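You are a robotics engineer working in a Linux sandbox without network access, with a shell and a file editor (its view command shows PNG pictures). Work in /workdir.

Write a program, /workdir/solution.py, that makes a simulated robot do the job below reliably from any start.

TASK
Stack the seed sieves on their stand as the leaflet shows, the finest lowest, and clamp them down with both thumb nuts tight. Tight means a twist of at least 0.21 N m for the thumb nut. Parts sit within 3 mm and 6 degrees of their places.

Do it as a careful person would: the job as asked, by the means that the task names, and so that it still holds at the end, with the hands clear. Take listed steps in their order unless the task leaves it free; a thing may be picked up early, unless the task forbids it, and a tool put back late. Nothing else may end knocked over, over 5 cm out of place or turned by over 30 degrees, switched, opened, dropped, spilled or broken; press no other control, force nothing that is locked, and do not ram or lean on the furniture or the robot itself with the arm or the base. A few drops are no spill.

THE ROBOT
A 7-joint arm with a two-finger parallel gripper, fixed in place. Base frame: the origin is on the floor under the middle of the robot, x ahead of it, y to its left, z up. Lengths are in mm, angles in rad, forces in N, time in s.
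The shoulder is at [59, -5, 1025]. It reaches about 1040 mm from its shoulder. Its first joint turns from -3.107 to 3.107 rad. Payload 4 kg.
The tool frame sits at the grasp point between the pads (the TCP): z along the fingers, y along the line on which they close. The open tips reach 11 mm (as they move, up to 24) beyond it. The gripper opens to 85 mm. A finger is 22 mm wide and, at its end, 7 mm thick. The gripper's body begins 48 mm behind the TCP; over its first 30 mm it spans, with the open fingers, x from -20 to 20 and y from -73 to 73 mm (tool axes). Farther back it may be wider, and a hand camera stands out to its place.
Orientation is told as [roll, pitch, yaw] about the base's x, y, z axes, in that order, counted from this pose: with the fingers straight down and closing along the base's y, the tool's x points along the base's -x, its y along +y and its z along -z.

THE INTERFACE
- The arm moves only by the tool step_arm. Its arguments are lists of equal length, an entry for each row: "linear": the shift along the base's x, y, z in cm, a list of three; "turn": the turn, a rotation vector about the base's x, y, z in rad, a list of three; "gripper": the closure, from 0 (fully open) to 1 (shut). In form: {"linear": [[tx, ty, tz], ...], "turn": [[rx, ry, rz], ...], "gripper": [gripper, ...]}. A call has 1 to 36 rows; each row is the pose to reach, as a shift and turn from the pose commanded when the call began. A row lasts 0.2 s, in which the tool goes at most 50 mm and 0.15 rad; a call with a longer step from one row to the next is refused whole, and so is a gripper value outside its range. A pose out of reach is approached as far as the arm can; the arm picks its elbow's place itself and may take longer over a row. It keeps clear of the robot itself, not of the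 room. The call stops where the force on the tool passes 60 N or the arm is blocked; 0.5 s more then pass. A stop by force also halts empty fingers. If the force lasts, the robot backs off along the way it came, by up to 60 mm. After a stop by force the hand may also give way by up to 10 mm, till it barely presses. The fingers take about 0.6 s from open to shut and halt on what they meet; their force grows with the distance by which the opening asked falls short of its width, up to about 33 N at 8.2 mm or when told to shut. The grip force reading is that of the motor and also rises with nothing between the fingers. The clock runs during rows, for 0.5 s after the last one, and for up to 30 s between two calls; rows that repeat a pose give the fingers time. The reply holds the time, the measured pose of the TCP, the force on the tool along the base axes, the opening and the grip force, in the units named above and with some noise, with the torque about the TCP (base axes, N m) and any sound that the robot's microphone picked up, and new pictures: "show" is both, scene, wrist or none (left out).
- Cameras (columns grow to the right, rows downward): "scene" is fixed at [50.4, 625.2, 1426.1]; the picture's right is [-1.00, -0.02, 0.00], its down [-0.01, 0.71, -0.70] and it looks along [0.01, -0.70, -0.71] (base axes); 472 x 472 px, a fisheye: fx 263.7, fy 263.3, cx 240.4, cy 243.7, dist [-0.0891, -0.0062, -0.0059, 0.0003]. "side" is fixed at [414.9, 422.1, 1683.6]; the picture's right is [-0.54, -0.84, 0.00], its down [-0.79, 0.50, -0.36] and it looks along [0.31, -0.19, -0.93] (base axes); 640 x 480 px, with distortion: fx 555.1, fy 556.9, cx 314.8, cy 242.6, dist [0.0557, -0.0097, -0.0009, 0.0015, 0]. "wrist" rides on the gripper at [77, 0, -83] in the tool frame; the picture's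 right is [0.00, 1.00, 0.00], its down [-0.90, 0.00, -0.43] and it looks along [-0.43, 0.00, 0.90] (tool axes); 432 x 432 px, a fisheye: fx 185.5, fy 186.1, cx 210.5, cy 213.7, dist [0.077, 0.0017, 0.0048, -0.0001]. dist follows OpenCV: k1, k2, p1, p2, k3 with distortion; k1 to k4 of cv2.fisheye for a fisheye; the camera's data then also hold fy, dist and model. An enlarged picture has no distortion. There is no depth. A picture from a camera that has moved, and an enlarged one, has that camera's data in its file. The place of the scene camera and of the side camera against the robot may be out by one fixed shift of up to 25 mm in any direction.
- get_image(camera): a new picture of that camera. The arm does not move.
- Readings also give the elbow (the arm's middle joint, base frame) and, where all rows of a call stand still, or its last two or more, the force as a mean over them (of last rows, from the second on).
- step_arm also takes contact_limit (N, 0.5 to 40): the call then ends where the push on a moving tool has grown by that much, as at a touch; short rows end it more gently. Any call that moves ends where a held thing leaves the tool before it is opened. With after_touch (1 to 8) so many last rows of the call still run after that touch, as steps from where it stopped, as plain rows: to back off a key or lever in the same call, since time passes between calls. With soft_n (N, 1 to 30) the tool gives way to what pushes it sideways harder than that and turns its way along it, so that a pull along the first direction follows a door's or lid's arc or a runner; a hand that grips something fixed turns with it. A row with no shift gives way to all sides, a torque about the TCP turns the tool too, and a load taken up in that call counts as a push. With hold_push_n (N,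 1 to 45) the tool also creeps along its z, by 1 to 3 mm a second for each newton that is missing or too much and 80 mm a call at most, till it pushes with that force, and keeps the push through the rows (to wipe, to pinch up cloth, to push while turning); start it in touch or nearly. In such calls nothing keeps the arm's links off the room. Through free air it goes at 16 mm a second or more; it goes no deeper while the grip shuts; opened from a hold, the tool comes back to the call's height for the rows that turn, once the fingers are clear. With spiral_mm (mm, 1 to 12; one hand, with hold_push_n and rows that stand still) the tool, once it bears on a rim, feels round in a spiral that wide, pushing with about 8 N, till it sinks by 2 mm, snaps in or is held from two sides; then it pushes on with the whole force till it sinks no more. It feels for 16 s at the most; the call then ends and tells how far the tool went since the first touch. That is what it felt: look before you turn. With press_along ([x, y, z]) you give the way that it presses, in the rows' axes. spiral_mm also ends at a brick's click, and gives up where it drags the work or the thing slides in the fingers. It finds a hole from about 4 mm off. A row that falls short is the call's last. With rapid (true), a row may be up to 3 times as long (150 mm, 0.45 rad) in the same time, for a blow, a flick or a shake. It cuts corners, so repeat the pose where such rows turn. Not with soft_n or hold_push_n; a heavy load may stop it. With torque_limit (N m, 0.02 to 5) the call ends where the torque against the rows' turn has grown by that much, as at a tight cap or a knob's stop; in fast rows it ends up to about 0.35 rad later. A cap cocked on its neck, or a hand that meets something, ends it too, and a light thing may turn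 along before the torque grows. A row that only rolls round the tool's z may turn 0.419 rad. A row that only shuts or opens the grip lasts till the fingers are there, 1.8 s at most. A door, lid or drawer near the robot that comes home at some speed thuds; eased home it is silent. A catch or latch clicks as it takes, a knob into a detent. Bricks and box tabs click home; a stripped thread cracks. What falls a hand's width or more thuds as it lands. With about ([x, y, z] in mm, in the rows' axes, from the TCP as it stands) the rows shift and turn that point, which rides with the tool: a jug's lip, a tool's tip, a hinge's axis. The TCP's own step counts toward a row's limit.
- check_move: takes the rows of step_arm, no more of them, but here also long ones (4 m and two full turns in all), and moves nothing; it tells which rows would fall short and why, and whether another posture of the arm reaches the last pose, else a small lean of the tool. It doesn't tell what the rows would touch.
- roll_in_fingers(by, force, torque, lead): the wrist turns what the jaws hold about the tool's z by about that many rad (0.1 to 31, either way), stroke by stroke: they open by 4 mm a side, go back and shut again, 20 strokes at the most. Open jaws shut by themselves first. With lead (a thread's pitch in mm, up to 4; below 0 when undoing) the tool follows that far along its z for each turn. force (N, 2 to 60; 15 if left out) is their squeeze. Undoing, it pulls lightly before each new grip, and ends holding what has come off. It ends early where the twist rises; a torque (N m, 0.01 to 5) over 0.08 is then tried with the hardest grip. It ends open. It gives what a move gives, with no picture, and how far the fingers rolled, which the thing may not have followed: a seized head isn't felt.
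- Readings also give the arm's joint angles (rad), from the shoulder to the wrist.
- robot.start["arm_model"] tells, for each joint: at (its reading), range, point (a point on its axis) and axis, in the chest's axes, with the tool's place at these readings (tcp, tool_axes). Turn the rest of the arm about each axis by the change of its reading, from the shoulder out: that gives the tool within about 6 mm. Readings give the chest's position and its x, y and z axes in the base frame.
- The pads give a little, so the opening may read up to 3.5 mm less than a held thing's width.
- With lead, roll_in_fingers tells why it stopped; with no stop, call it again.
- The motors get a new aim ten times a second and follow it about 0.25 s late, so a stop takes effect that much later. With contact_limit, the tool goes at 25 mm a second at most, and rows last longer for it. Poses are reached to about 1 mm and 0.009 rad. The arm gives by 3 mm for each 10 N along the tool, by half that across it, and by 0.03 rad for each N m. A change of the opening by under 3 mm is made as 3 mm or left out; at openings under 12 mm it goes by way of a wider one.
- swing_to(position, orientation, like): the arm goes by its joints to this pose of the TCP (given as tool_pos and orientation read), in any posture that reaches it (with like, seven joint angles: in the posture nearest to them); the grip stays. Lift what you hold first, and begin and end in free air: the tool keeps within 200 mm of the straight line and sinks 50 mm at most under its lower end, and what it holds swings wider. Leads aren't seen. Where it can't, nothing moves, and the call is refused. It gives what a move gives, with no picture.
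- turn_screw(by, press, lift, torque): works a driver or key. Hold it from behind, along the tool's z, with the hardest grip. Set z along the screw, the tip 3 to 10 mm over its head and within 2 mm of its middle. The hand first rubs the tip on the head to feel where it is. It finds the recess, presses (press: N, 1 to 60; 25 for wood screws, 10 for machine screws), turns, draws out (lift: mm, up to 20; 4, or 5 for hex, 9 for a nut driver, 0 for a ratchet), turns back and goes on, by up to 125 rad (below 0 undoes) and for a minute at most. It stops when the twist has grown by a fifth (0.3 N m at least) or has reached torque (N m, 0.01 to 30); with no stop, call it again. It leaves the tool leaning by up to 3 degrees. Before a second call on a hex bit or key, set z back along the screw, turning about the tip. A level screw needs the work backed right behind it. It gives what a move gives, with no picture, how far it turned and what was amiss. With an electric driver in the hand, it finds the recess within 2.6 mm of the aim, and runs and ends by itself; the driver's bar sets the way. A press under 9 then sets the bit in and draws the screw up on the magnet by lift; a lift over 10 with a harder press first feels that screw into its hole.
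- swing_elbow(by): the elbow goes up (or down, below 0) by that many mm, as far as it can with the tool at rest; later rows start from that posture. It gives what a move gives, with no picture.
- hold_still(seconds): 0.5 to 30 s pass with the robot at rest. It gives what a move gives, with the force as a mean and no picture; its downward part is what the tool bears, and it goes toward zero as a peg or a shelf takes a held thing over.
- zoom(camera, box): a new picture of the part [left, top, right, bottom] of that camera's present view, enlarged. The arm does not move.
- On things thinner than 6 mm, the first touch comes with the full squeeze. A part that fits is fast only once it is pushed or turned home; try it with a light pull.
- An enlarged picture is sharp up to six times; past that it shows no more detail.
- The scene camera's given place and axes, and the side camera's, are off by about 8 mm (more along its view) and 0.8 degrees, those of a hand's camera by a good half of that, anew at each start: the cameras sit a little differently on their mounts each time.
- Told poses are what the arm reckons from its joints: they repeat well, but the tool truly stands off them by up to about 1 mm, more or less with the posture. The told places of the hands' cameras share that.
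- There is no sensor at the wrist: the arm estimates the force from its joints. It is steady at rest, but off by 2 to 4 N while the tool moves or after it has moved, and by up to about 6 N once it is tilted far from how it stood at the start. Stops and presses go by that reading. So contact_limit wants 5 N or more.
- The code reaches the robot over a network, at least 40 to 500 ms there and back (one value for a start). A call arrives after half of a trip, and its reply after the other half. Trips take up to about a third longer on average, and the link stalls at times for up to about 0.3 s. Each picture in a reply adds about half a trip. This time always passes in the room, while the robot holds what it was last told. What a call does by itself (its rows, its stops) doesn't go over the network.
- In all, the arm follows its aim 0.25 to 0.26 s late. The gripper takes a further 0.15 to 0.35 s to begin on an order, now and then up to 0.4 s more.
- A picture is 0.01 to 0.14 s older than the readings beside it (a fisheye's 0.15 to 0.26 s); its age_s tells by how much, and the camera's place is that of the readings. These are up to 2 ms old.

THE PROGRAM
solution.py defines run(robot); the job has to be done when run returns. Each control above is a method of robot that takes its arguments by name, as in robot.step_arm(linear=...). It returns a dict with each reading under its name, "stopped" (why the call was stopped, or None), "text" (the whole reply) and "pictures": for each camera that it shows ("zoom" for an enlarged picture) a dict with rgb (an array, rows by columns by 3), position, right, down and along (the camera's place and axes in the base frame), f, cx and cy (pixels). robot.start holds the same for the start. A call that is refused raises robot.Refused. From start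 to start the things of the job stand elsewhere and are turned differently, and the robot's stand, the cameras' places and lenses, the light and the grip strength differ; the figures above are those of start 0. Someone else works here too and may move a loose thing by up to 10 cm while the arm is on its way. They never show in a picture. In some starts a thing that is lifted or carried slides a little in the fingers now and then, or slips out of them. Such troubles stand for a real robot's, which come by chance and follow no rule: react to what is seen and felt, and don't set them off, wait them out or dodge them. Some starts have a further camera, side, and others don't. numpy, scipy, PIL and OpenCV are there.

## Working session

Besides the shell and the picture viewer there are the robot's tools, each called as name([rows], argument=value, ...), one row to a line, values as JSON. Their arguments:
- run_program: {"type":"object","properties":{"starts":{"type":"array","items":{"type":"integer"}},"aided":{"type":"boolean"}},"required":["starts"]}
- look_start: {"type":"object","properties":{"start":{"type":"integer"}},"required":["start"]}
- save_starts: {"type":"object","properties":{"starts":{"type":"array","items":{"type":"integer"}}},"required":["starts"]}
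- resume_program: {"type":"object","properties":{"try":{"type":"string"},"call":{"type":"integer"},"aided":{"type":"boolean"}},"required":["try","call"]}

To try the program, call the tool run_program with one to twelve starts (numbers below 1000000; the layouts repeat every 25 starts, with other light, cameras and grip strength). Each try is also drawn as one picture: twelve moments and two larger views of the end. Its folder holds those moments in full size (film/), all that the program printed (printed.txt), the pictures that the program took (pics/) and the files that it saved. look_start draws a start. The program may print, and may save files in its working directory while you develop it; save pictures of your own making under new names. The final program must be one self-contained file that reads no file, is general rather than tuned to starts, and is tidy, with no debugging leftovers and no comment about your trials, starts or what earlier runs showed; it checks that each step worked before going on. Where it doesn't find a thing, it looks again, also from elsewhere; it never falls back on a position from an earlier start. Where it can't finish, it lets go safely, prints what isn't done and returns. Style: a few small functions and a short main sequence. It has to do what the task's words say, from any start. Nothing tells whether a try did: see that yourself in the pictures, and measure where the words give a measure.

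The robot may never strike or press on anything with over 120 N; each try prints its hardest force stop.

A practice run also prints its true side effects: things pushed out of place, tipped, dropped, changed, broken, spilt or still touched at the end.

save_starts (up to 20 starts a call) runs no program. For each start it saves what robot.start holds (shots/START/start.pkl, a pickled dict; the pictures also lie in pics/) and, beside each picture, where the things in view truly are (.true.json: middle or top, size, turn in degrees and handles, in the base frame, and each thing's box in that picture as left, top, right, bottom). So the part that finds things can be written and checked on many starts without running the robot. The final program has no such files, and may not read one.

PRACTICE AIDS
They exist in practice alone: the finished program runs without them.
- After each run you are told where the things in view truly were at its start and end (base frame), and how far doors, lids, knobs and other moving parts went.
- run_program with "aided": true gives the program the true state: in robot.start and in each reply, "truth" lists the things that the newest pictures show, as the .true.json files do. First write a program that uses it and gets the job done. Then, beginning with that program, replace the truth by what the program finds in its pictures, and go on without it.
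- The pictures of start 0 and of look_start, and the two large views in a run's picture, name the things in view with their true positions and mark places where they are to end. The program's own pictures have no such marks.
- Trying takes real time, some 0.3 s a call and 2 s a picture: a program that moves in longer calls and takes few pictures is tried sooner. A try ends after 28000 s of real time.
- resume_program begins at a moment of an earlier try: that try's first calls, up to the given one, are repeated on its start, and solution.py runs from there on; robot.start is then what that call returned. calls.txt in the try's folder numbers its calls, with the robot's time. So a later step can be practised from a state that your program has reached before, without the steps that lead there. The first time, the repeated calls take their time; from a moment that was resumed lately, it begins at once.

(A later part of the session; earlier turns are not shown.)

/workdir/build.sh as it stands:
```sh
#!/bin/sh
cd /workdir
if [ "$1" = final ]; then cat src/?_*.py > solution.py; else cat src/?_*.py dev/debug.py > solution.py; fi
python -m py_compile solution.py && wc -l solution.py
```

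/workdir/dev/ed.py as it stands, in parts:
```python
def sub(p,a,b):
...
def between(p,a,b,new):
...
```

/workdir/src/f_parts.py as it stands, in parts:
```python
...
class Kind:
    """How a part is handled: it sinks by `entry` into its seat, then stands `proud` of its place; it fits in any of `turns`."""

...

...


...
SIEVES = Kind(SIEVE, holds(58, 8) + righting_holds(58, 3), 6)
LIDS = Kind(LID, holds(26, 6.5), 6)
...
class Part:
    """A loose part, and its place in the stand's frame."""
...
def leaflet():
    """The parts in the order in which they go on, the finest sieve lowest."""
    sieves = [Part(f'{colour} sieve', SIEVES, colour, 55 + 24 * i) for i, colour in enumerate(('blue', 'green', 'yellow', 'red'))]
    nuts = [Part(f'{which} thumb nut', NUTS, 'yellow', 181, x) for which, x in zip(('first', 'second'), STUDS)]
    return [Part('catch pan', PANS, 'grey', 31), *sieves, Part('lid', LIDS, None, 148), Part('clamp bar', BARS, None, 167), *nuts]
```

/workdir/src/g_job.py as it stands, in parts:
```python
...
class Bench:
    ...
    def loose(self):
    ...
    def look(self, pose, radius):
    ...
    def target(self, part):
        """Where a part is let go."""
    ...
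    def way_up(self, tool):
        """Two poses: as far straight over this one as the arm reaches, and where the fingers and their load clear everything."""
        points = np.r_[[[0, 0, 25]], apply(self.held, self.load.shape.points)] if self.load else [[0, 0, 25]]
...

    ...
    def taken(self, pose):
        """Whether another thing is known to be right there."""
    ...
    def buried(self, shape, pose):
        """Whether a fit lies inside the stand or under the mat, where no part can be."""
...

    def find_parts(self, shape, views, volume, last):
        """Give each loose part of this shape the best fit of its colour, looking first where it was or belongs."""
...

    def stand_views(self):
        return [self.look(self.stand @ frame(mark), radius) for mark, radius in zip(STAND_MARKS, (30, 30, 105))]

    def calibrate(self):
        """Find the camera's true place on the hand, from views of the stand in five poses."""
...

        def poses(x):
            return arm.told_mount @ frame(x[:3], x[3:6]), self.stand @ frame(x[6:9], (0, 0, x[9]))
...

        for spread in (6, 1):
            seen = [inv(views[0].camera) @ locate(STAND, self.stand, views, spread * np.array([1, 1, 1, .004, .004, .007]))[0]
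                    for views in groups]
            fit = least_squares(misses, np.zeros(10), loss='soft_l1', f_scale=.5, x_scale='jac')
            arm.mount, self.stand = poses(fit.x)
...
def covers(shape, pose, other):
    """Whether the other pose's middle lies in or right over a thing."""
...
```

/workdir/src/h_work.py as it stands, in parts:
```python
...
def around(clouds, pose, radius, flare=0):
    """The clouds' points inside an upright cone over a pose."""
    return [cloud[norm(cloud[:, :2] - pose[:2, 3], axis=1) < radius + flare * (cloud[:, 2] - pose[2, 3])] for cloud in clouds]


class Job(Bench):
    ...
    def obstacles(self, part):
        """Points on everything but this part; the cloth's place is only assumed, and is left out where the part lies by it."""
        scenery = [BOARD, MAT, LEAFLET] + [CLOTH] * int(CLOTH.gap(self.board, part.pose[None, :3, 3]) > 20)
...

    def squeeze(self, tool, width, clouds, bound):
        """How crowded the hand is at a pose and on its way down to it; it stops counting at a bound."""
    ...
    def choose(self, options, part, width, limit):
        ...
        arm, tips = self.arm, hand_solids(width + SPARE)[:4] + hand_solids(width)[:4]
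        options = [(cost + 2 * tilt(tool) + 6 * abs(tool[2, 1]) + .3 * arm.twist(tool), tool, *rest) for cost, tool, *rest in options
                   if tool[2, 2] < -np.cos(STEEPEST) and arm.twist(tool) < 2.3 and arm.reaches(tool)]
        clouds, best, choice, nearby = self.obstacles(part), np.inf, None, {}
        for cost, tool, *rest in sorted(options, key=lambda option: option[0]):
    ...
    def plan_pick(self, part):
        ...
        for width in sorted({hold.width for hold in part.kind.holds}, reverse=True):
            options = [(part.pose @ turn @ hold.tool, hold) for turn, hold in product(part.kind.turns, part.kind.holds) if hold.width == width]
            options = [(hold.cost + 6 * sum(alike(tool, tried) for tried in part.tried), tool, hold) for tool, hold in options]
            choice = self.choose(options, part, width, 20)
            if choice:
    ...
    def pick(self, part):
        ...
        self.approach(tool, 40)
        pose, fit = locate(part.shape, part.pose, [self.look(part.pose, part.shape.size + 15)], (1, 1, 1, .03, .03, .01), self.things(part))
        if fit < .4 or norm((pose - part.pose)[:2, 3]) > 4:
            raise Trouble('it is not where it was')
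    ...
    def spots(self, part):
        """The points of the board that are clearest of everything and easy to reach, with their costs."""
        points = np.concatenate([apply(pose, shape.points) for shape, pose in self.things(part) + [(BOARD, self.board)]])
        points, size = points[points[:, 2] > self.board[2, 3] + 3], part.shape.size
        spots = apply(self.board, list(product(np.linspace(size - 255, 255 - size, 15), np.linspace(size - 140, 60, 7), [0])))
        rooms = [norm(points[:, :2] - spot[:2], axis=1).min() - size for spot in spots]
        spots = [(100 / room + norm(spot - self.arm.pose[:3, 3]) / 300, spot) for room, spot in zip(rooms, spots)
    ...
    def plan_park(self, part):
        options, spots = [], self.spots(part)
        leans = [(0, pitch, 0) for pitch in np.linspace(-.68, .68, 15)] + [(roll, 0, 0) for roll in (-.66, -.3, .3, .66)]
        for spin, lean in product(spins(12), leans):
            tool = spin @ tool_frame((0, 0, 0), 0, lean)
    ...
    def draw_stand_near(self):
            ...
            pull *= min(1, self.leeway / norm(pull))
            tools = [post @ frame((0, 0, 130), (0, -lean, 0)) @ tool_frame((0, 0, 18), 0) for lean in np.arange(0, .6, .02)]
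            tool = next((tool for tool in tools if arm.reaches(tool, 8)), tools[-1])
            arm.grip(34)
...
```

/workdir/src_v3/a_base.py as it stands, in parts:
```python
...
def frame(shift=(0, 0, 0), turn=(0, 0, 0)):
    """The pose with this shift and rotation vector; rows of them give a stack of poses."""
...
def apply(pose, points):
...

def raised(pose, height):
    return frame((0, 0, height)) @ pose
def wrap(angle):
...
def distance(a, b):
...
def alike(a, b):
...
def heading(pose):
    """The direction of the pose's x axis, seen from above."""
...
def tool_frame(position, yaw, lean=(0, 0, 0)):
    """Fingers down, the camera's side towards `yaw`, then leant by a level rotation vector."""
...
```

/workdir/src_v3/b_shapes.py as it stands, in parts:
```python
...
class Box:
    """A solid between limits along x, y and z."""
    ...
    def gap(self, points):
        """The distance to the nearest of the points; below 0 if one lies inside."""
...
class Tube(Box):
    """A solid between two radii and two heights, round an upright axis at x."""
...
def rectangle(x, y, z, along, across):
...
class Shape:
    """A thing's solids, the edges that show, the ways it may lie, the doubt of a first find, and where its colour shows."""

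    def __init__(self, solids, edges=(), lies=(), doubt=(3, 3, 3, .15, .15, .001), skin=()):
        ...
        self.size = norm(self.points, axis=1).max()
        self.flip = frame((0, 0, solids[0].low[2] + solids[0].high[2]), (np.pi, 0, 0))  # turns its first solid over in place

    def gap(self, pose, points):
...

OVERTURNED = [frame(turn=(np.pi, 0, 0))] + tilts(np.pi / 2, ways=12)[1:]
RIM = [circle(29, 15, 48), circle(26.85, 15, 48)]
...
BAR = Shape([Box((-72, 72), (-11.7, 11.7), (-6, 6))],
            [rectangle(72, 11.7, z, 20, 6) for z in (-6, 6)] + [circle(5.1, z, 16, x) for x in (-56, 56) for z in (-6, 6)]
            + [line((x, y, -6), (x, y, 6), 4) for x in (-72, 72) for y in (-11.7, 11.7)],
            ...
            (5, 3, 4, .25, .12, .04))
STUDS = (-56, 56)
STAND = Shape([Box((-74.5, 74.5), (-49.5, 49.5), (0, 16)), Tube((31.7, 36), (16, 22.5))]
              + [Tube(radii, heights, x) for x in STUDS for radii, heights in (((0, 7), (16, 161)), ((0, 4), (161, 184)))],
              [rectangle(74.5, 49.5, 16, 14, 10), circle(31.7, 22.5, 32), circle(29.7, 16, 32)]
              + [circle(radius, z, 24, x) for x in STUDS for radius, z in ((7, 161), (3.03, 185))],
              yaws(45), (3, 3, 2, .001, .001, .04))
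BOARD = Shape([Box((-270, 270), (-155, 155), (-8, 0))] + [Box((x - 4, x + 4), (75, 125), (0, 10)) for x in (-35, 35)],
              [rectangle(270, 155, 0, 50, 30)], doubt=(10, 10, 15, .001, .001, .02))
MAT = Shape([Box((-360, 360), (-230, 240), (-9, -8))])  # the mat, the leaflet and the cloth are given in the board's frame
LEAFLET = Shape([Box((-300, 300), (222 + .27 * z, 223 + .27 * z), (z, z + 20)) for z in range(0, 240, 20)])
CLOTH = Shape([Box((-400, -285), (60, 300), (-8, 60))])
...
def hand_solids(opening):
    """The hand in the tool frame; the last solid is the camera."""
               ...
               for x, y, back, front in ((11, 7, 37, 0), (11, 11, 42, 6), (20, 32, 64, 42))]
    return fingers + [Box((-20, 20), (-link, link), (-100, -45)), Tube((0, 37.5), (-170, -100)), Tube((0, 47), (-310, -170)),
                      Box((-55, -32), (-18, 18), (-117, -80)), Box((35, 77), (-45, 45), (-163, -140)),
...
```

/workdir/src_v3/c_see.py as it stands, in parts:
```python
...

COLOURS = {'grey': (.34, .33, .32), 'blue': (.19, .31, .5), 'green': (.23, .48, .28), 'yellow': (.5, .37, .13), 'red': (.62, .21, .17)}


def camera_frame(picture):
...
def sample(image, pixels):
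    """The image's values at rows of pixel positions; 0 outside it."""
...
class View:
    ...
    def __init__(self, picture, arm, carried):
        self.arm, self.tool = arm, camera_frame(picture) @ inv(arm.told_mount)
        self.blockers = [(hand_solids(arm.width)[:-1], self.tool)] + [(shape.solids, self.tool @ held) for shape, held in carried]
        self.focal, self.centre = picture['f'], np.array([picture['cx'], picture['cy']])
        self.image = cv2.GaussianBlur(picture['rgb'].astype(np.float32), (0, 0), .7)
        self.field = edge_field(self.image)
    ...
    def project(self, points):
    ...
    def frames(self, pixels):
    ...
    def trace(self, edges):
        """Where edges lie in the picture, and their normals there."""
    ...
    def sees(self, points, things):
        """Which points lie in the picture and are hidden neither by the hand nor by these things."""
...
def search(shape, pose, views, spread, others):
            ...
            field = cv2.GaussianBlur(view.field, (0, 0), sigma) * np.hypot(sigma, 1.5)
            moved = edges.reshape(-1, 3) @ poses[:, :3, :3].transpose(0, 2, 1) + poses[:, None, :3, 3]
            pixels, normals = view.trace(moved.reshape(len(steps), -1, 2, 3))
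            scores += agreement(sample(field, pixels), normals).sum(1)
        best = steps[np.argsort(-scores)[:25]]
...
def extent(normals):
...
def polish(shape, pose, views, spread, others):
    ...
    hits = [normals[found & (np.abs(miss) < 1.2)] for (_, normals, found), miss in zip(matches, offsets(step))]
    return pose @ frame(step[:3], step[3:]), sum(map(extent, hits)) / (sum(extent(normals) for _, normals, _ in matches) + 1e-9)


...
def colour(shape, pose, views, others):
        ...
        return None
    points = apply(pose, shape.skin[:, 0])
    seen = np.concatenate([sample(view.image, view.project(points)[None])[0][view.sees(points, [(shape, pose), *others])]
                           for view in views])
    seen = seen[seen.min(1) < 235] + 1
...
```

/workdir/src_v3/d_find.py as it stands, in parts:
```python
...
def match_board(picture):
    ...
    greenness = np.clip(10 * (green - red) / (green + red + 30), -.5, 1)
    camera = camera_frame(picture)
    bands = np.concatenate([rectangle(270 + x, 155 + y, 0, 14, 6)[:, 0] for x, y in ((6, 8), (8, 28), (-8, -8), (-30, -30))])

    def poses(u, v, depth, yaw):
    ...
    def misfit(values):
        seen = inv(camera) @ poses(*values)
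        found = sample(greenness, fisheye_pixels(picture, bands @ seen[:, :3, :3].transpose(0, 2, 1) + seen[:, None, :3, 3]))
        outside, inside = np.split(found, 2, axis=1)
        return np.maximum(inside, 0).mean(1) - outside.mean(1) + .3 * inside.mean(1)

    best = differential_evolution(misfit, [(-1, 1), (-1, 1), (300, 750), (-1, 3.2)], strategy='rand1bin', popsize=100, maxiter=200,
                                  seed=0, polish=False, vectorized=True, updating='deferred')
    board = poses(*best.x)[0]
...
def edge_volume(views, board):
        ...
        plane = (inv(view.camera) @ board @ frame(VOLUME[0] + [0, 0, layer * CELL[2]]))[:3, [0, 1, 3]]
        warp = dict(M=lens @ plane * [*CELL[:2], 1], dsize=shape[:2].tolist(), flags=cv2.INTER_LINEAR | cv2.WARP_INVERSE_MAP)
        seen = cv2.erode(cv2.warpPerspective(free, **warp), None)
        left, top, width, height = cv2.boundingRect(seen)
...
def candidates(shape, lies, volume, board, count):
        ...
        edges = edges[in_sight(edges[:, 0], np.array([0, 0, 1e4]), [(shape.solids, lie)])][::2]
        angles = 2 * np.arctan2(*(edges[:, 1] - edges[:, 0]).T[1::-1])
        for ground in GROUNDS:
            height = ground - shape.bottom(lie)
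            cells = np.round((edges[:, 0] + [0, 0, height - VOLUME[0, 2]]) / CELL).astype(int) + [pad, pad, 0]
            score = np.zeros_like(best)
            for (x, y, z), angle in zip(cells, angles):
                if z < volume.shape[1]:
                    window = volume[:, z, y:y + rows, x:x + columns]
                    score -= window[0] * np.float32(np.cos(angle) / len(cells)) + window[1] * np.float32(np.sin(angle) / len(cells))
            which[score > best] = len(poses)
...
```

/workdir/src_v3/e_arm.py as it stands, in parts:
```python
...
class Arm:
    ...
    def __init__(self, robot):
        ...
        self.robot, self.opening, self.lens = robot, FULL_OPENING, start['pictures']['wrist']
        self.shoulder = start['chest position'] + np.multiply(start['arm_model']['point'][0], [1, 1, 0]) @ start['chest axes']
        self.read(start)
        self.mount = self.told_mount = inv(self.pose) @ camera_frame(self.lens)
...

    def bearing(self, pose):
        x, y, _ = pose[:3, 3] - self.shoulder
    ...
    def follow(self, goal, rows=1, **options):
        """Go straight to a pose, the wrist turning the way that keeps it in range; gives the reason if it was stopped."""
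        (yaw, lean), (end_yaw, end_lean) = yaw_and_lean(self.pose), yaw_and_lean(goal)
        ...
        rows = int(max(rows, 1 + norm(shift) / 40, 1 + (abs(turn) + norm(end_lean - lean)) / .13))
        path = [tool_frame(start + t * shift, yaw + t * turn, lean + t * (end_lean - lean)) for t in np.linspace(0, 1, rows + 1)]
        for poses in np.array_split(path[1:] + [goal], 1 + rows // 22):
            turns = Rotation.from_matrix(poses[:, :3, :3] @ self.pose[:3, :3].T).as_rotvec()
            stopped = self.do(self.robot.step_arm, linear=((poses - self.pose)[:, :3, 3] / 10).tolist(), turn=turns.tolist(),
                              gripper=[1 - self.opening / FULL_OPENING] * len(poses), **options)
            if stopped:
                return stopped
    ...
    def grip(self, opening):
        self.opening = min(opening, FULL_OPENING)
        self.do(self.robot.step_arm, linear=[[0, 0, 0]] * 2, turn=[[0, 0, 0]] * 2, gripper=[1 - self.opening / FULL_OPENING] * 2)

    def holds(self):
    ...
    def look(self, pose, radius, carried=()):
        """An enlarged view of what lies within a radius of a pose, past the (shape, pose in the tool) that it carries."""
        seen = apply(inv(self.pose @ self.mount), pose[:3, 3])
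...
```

```bash
cd /workdir/dev && python - <<'E'
from ed import *
B,C,D,E_,F,G,H='b_shapes.py','c_see.py','d_find.py','e_arm.py','f_parts.py','g_job.py','h_work.py'
sub(B,'''    """A thing's solids, the edges that show, the ways it may lie, the doubt of a first find, and where its colour shows."""''',
'''    """A thing's solids, its edges, the ways it may lie, the doubt of a first find, and where its colour shows."""''')
sub(B,'''(np.pi, 0, 0))  # turns its first solid over in place''','''(np.pi, 0, 0))  # turns it over in place''')
sub(B,'''STUDS = (-56, 56)
STAND''','''STAND''')
sub(B,'''OVERTURNED = [''','''STUDS = (-56, 56)
OVERTURNED = [''')
sub(B,'''for x in (-56, 56) for z in (-6, 6)]''','''for x in STUDS for z in (-6, 6)]''')
sub(B,'''              + [Tube(radii, heights, x) for x in STUDS for radii, heights in (((0, 7), (16, 161)), ((0, 4), (161, 184)))],''',
'''              + [Tube((0, radius), heights, x) for x in STUDS for radius, heights in ((7, (16, 161)), (4, (161, 184)))],''')
sub(B,'''MAT = Shape([Box((-360, 360), (-230, 240), (-9, -8))])  # the mat, the leaflet and the cloth are given in the board's frame
''','''# The things round the board, in the board's frame.
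MAT = Shape([Box((-360, 360), (-230, 240), (-9, -8))])
''')
between(B,'''    return fingers + [Box((-20, 20)''',None,'''    body = [Box((-20, 20), (-link, link), (-100, -45)), Tube((0, 37.5), (-170, -100)), Tube((0, 47), (-310, -170))]
    fittings = [Box((-55, -32), (-18, 18), (-117, -80)), Box((35, 77), (-45, 45), (-163, -140))]
    return fingers + body + fittings + [Box((35, 98), (-15, 15), (-123, -80))]


''')
sub(C,"""'green': (.23, .48, .28), 'yellow'""","""'green': (.23, .48, .28),
           'yellow'""")
sub(C,'''        self.blockers = [(hand_solids(arm.width)[:-1], self.tool)] + [(shape.solids, self.tool @ held) for shape, held in carried]
''','''        self.blockers = [(hand_solids(arm.width)[:-1], self.tool)]
        self.blockers += [(shape.solids, self.tool @ held) for shape, held in carried]
''')
sub(C,'''    return pose @ frame(step[:3], step[3:]), sum(map(extent, hits)) / (sum(extent(normals) for _, normals, _ in matches) + 1e-9)
''','''    whole = sum(extent(normals) for _, normals, _ in matches) + 1e-9
    return pose @ frame(step[:3], step[3:]), sum(map(extent, hits)) / whole
''')
sub(C,'''    points = apply(pose, shape.skin[:, 0])
    seen = np.concatenate([sample(view.image, view.project(points)[None])[0][view.sees(points, [(shape, pose), *others])]
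''','''    points, things = apply(pose, shape.skin[:, 0]), [(shape, pose), *others]
    seen = np.concatenate([sample(view.image, view.project(points)[None])[0][view.sees(points, things)]
''')
sub(D,'''    camera = camera_frame(picture)
    bands = np.concatenate([rectangle(270 + x, 155 + y, 0, 14, 6)[:, 0] for x, y in ((6, 8), (8, 28), (-8, -8), (-30, -30))])
''','''    camera, margins = camera_frame(picture), ((6, 8), (8, 28), (-8, -8), (-30, -30))
    bands = np.concatenate([rectangle(270 + x, 155 + y, 0, 14, 6)[:, 0] for x, y in margins])
''')
sub(D,'''        seen = inv(camera) @ poses(*values)
        found = sample(greenness, fisheye_pixels(picture, bands @ seen[:, :3, :3].transpose(0, 2, 1) + seen[:, None, :3, 3]))
''','''        found = sample(greenness, fisheye_pixels(picture, apply_each(inv(camera) @ poses(*values), bands)))
''')
sub(C,'''            moved = edges.reshape(-1, 3) @ poses[:, :3, :3].transpose(0, 2, 1) + poses[:, None, :3, 3]
            pixels, normals = view.trace(moved.reshape(len(steps), -1, 2, 3))
''','''            pixels, normals = view.trace(apply_each(poses, edges.reshape(-1, 3)).reshape(len(steps), -1, 2, 3))
''')
sub('a_base.py','''def raised(''','''def apply_each(poses, points):
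    return points @ poses[:, :3, :3].transpose(0, 2, 1) + poses[:, None, :3, 3]


def raised(''')
sub(D,'''strategy='rand1bin', popsize=100, maxiter=200,
                                  seed=0, polish''','''strategy='rand1bin', popsize=100,
                                  maxiter=200, seed=0, polish''')
sub(D,'''dsize=shape[:2].tolist(), flags=''','''dsize=shape[:2].tolist(),
                    flags=''')
sub(D,'''        angles = 2 * np.arctan2(*(edges[:, 1] - edges[:, 0]).T[1::-1])
''','''        angles = 2 * np.arctan2(*(edges[:, 1] - edges[:, 0]).T[1::-1])
        weights = np.float32(np.c_[np.cos(angles), np.sin(angles)] / len(edges))
''')
sub(D,'''for (x, y, z), angle in zip(cells, angles):''','''for (x, y, z), weight in zip(cells, weights):''')
sub(D,'''window[0] * np.float32(np.cos(angle) / len(cells)) + window[1] * np.float32(np.sin(angle) / len(cells))''','''window[0] * weight[0] + window[1] * weight[1]''')
sub(E_,'''        self.shoulder = start['chest position'] + np.multiply(start['arm_model']['point'][0], [1, 1, 0]) @ start['chest axes']
''','''        offset = np.multiply(start['arm_model']['point'][0], [1, 1, 0])
        self.shoulder = start['chest position'] + offset @ start['chest axes']
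''')
sub(E_,'''"""Go straight to a pose, the wrist turning the way that keeps it in range; gives the reason if it was stopped."""''','''"""Go straight to a pose, the wrist turning the way that keeps it in range; gives the reason for a stop."""''')
sub(E_,'''lean + t * (end_lean - lean)) for t in np.linspace(0, 1, rows + 1)]''','''lean + t * (end_lean - lean))
                for t in np.linspace(0, 1, rows + 1)]''')
sub(E_,'''            stopped = self.do(self.robot.step_arm, linear=((poses - self.pose)[:, :3, 3] / 10).tolist(), turn=turns.tolist(),
                              gripper=[1 - self.opening / FULL_OPENING] * len(poses), **options)
''','''            stopped = self.step((poses - self.pose)[:, :3, 3], turns, **options)
''')
sub(E_,'''        self.do(self.robot.step_arm, linear=[[0, 0, 0]] * 2, turn=[[0, 0, 0]] * 2, gripper=[1 - self.opening / FULL_OPENING] * 2)
''','''        self.step(np.zeros((2, 3)), np.zeros((2, 3)))
''')
sub(E_,'''    def bearing(self''','''    def step(self, shifts, turns, **options):
        return self.do(self.robot.step_arm, linear=(shifts / 10).tolist(), turn=turns.tolist(),
                       gripper=[1 - self.opening / FULL_OPENING] * len(shifts), **options)

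    def bearing(self''')
sub(E_,'''"""An enlarged view of what lies within a radius of a pose, past the (shape, pose in the tool) that it carries."""''','''"""An enlarged view of what lies within a radius of a pose; `carried` lists (shape, pose in the tool)."""''')
sub(F,'''    """How a part is handled: it sinks by `entry` into its seat, then stands `proud` of its place; it fits in any of `turns`."""''',
'''    """How a part is handled: it sinks by `entry` into its seat, stands `proud` of its place, and fits in `turns`."""''')
sub(F,'''    sieves = [Part(f'{colour} sieve', SIEVES, colour, 55 + 24 * i) for i, colour in enumerate(('blue', 'green', 'yellow', 'red'))]
''','''    colours = 'blue', 'green', 'yellow', 'red'
    sieves = [Part(f'{name} sieve', SIEVES, name, 55 + 24 * i) for i, name in enumerate(colours)]
''')
sub(F,'''Part('lid', LIDS, None, 148), Part('clamp bar\'''','''Part('lid', LIDS, None, 148),
            Part('clamp bar\'''')
sub(G,'''"""Two poses: as far straight over this one as the arm reaches, and where the fingers and their load clear everything."""''','''"""Two poses: as far straight over this one as the arm reaches, and where hand and load clear everything."""''')
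between(G,'''    def find_parts(self''','''    def stand_views''','''    def guesses(self, shape, volume, last):
        """Where parts of this shape were or belong, then where else the volume shows one and nothing is known to be."""
        for part in self.loose():
            if part.shape is shape:
                yield from [last[part]] * (last[part] is not None) + [self.target(part)] * part.handled
        for lies in [shape.lies] + [OVERTURNED] * (shape in self.upset):
            for pose in candidates(shape, lies, volume, self.board, 16):
                if not any(covers(*thing, pose) for thing in self.things()):
                    yield pose

    def find_parts(self, shape, views, volume, last):
        """Give each loose part of this shape the best fit of its colour."""
        fits = {part: .4 for part in self.loose() if part.shape is shape}
        for guess in self.guesses(shape, volume, last) if fits else ():
            close, others = [view for view in views if view.frames(view.project(guess[:3, 3]))], self.things()
            if not close:
                continue
            pose, fit = recognise(shape, guess, close, others, .65, shape in self.upset)
            name = colour(shape, pose, close, others)
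            part = min((part for part in fits if part.colour == name), key=fits.get, default=None)
            if part and not self.taken(pose) and not self.buried(shape, pose):
                worth = fit - .15 * any(distance(pose, other) < 12 for other in part.doubted)
                if worth > fits[part]:
                    part.pose, fits[part] = pose if fit > .6 else guess, worth
            if min(fits.values()) > .72:
                return

''')
between(G,'''    def calibrate(self''','''        def poses(x)''','''    def calibration_views(self):
        """Views of the stand from five poses of the hand, turned and leant in different ways."""
        arm, bearing, groups = self.arm, self.arm.bearing(self.stand), []
        turns = sorted(wrap(heading(self.stand) - bearing + np.pi / 4 * np.arange(1, 8, 2)), key=abs)[:3]
        tools = [tool_frame(apply(self.stand, [0, 0, 240]), bearing + turn) for turn in sorted(turns)]
        for lean in np.outer((-.45, .45), (np.cos(bearing), np.sin(bearing), 0)):
            tools.append(tool_frame(apply(self.stand, [0, 0, 150]), bearing + turns[0], lean) @ frame((0, 0, -130)))
        for tool in tools:
            arm.move(arm.near(tool))
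            groups.append(self.stand_views())
        return groups

    def calibrate(self):
        """Find the camera's true place on the hand: the one in which all views of the stand agree."""
        arm, groups = self.arm, self.calibration_views()

''')
sub(G,'''        for spread in (6, 1):
            seen = [inv(views[0].camera) @ locate(STAND, self.stand, views, spread * np.array([1, 1, 1, .004, .004, .007]))[0]
                    for views in groups]
''','''        for spread in np.outer((6, 1), (1, 1, 1, .004, .004, .007)):
            seen = [inv(views[0].camera) @ locate(STAND, self.stand, views, spread)[0] for views in groups]
''')
sub(H,'''radius + flare * (cloud[:, 2] - pose[2, 3])] for cloud in clouds]''','''radius + flare * (cloud[:, 2] - pose[2, 3])]
            for cloud in clouds]''')
between(H,'''        """Points on everything but this part;''','''    def squeeze''','''        """Points on everything else; the cloth's place is only assumed, and is left out where the part lies by it."""
        scenery = [BOARD, MAT, LEAFLET] + [CLOTH] * int(CLOTH.gap(self.board, part.pose[None, :3, 3]) > 20)
        things = self.things(part) + [(shape, self.board) for shape in scenery]
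        return [apply(pose, shape.points) for shape, pose in things]

''')
sub(H,'''.3 * arm.twist(tool), tool, *rest) for cost, tool, *rest in options
''','''.3 * arm.twist(tool), tool, *rest)
                   for cost, tool, *rest in options
''')
sub(H,'''            options = [(part.pose @ turn @ hold.tool, hold) for turn, hold in product(part.kind.turns, part.kind.holds) if hold.width == width]
            options = [(hold.cost + 6 * sum(alike(tool, tried) for tried in part.tried), tool, hold) for tool, hold in options]
''','''            ways = [(part.pose @ turn @ hold.tool, hold) for turn, hold in product(part.kind.turns, part.kind.holds)
                    if hold.width == width]
            options = [(hold.cost + 6 * sum(alike(tool, tried) for tried in part.tried), tool, hold)
                       for tool, hold in ways]
''')
sub(H,'''        pose, fit = locate(part.shape, part.pose, [self.look(part.pose, part.shape.size + 15)], (1, 1, 1, .03, .03, .01), self.things(part))
''','''        view = self.look(part.pose, part.shape.size + 15)
        pose, fit = locate(part.shape, part.pose, [view], (1, 1, 1, .03, .03, .01), self.things(part))
''')
sub(H,'''        points = np.concatenate([apply(pose, shape.points) for shape, pose in self.things(part) + [(BOARD, self.board)]])
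        points, size = points[points[:, 2] > self.board[2, 3] + 3], part.shape.size
        spots = apply(self.board, list(product(np.linspace(size - 255, 255 - size, 15), np.linspace(size - 140, 60, 7), [0])))
''','''        things = self.things(part) + [(BOARD, self.board)]
        points = np.concatenate([apply(pose, shape.points) for shape, pose in things])
        points, size = points[points[:, 2] > self.board[2, 3] + 3], part.shape.size
        grid = product(np.linspace(size - 255, 255 - size, 15), np.linspace(size - 140, 60, 7), [0])
        spots = apply(self.board, list(grid))
''')
sub(H,'''np.linspace(-.68, .68, 15)] + [(roll, 0, 0) for roll in (-.66, -.3, .3, .66)]''','''np.linspace(-.68, .68, 15)]
        leans += [(roll, 0, 0) for roll in (-.66, -.3, .3, .66)]''')
sub(H,'''tool_frame((0, 0, 18), 0) for lean in np.arange(0, .6, .02)]''','''tool_frame((0, 0, 18), 0)
                     for lean in np.arange(0, .6, .02)]''')
E
cd .. && ./build.sh final && awk 'length($0)>120 {print FILENAME":"FNR": "$0}' src/?_*.py; grep -n -B3 -A1 "^# -----" solution.py | grep -v "^--" | cut -c1-60 | head -60; cd dev; export OMP_NUM_THREADS=1 OPENBLAS_NUM_THREADS=1; timeout 500 python p1.py 50 56 62 73; timeout 60 python p6.py 50 56
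```

```text
1225 solution.py
19-    """A step did not work."""
20-
21-
22:# -------------------------------------------------------
23-
78-    return heading(frame(turn=-lean) @ tool), lean
79-
80-
81:# -------------------------------------------------------
82-
233-    return fingers + body + fittings + [Box((35, 98), (-
234-
235-
236:# ------------------------------------------------------
237-
438-    return min(COLOURS, key=lambda name: norm(np.subtrac
439-
440-
441:# ------------------------------------------------------
442-
519-    return [board @ frame([*(VOLUME[0, :2] + CELL[:2] * 
520-
521-
522:# ------------------------------------------------------
523-
651-        return View(self.robot.zoom(camera='wrist', box=
652-
653-
654:# ------------------------------------------------------
655-
720-            Part('clamp bar', BARS, None, 167), *nuts]
721-
722-
723:# ------------------------------------------------------
724-
934-    return ((np.hypot(x, y) < 8) & (np.abs(z) < 40)).any
935-
936-
937:# ------------------------------------------------------
938-
50 t 14 27 st [-0.  0. -6.] 0.0 dz -1.1 | 1.2/0 1.0/0 1.1/4 1.2/0 1.2/0 1.0/1 0.9/0 1.5/1 1.0/0
56 t 14 27 st [ -1. -10.   1.] 0.6 dz -1.2 | 0.4/0 0.6/0 0.1/0 1.3/3 0.2/0 0.6/1 0.8/-3 0.3/0 0.3/2
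73 t 12 25 st [-3. -0.  7.] -0.8 dz -1.6 | 1.9/1 2.6/0 1.4/0 2.2/3 1.5/1 2.2/1 2.1/-0 1.6/0 2.6/1
62 t 12 25 st [-1. -2. 10.] -0.8 dz -1.0 | 1.5/0 1.3/0 0.8/-0 0.3/3 0.2/0 0.7/1 0.4/1 1.4/1 0.8/1
50: cat blu gre(p-0.50)>park1 yel red(p-0.30) lid cla([0.0, 0.0, 3.0]) fir sec 8s
56: cat blu gre yel red lid cla(r-0.50[-20.0, 1.0, 5.0])>park29([0.0, 0.0, 3.0]) fir(p-0.30) sec 11s
```

```bash
cd /workdir && ./build.sh
```

```text
1316 solution.py
```

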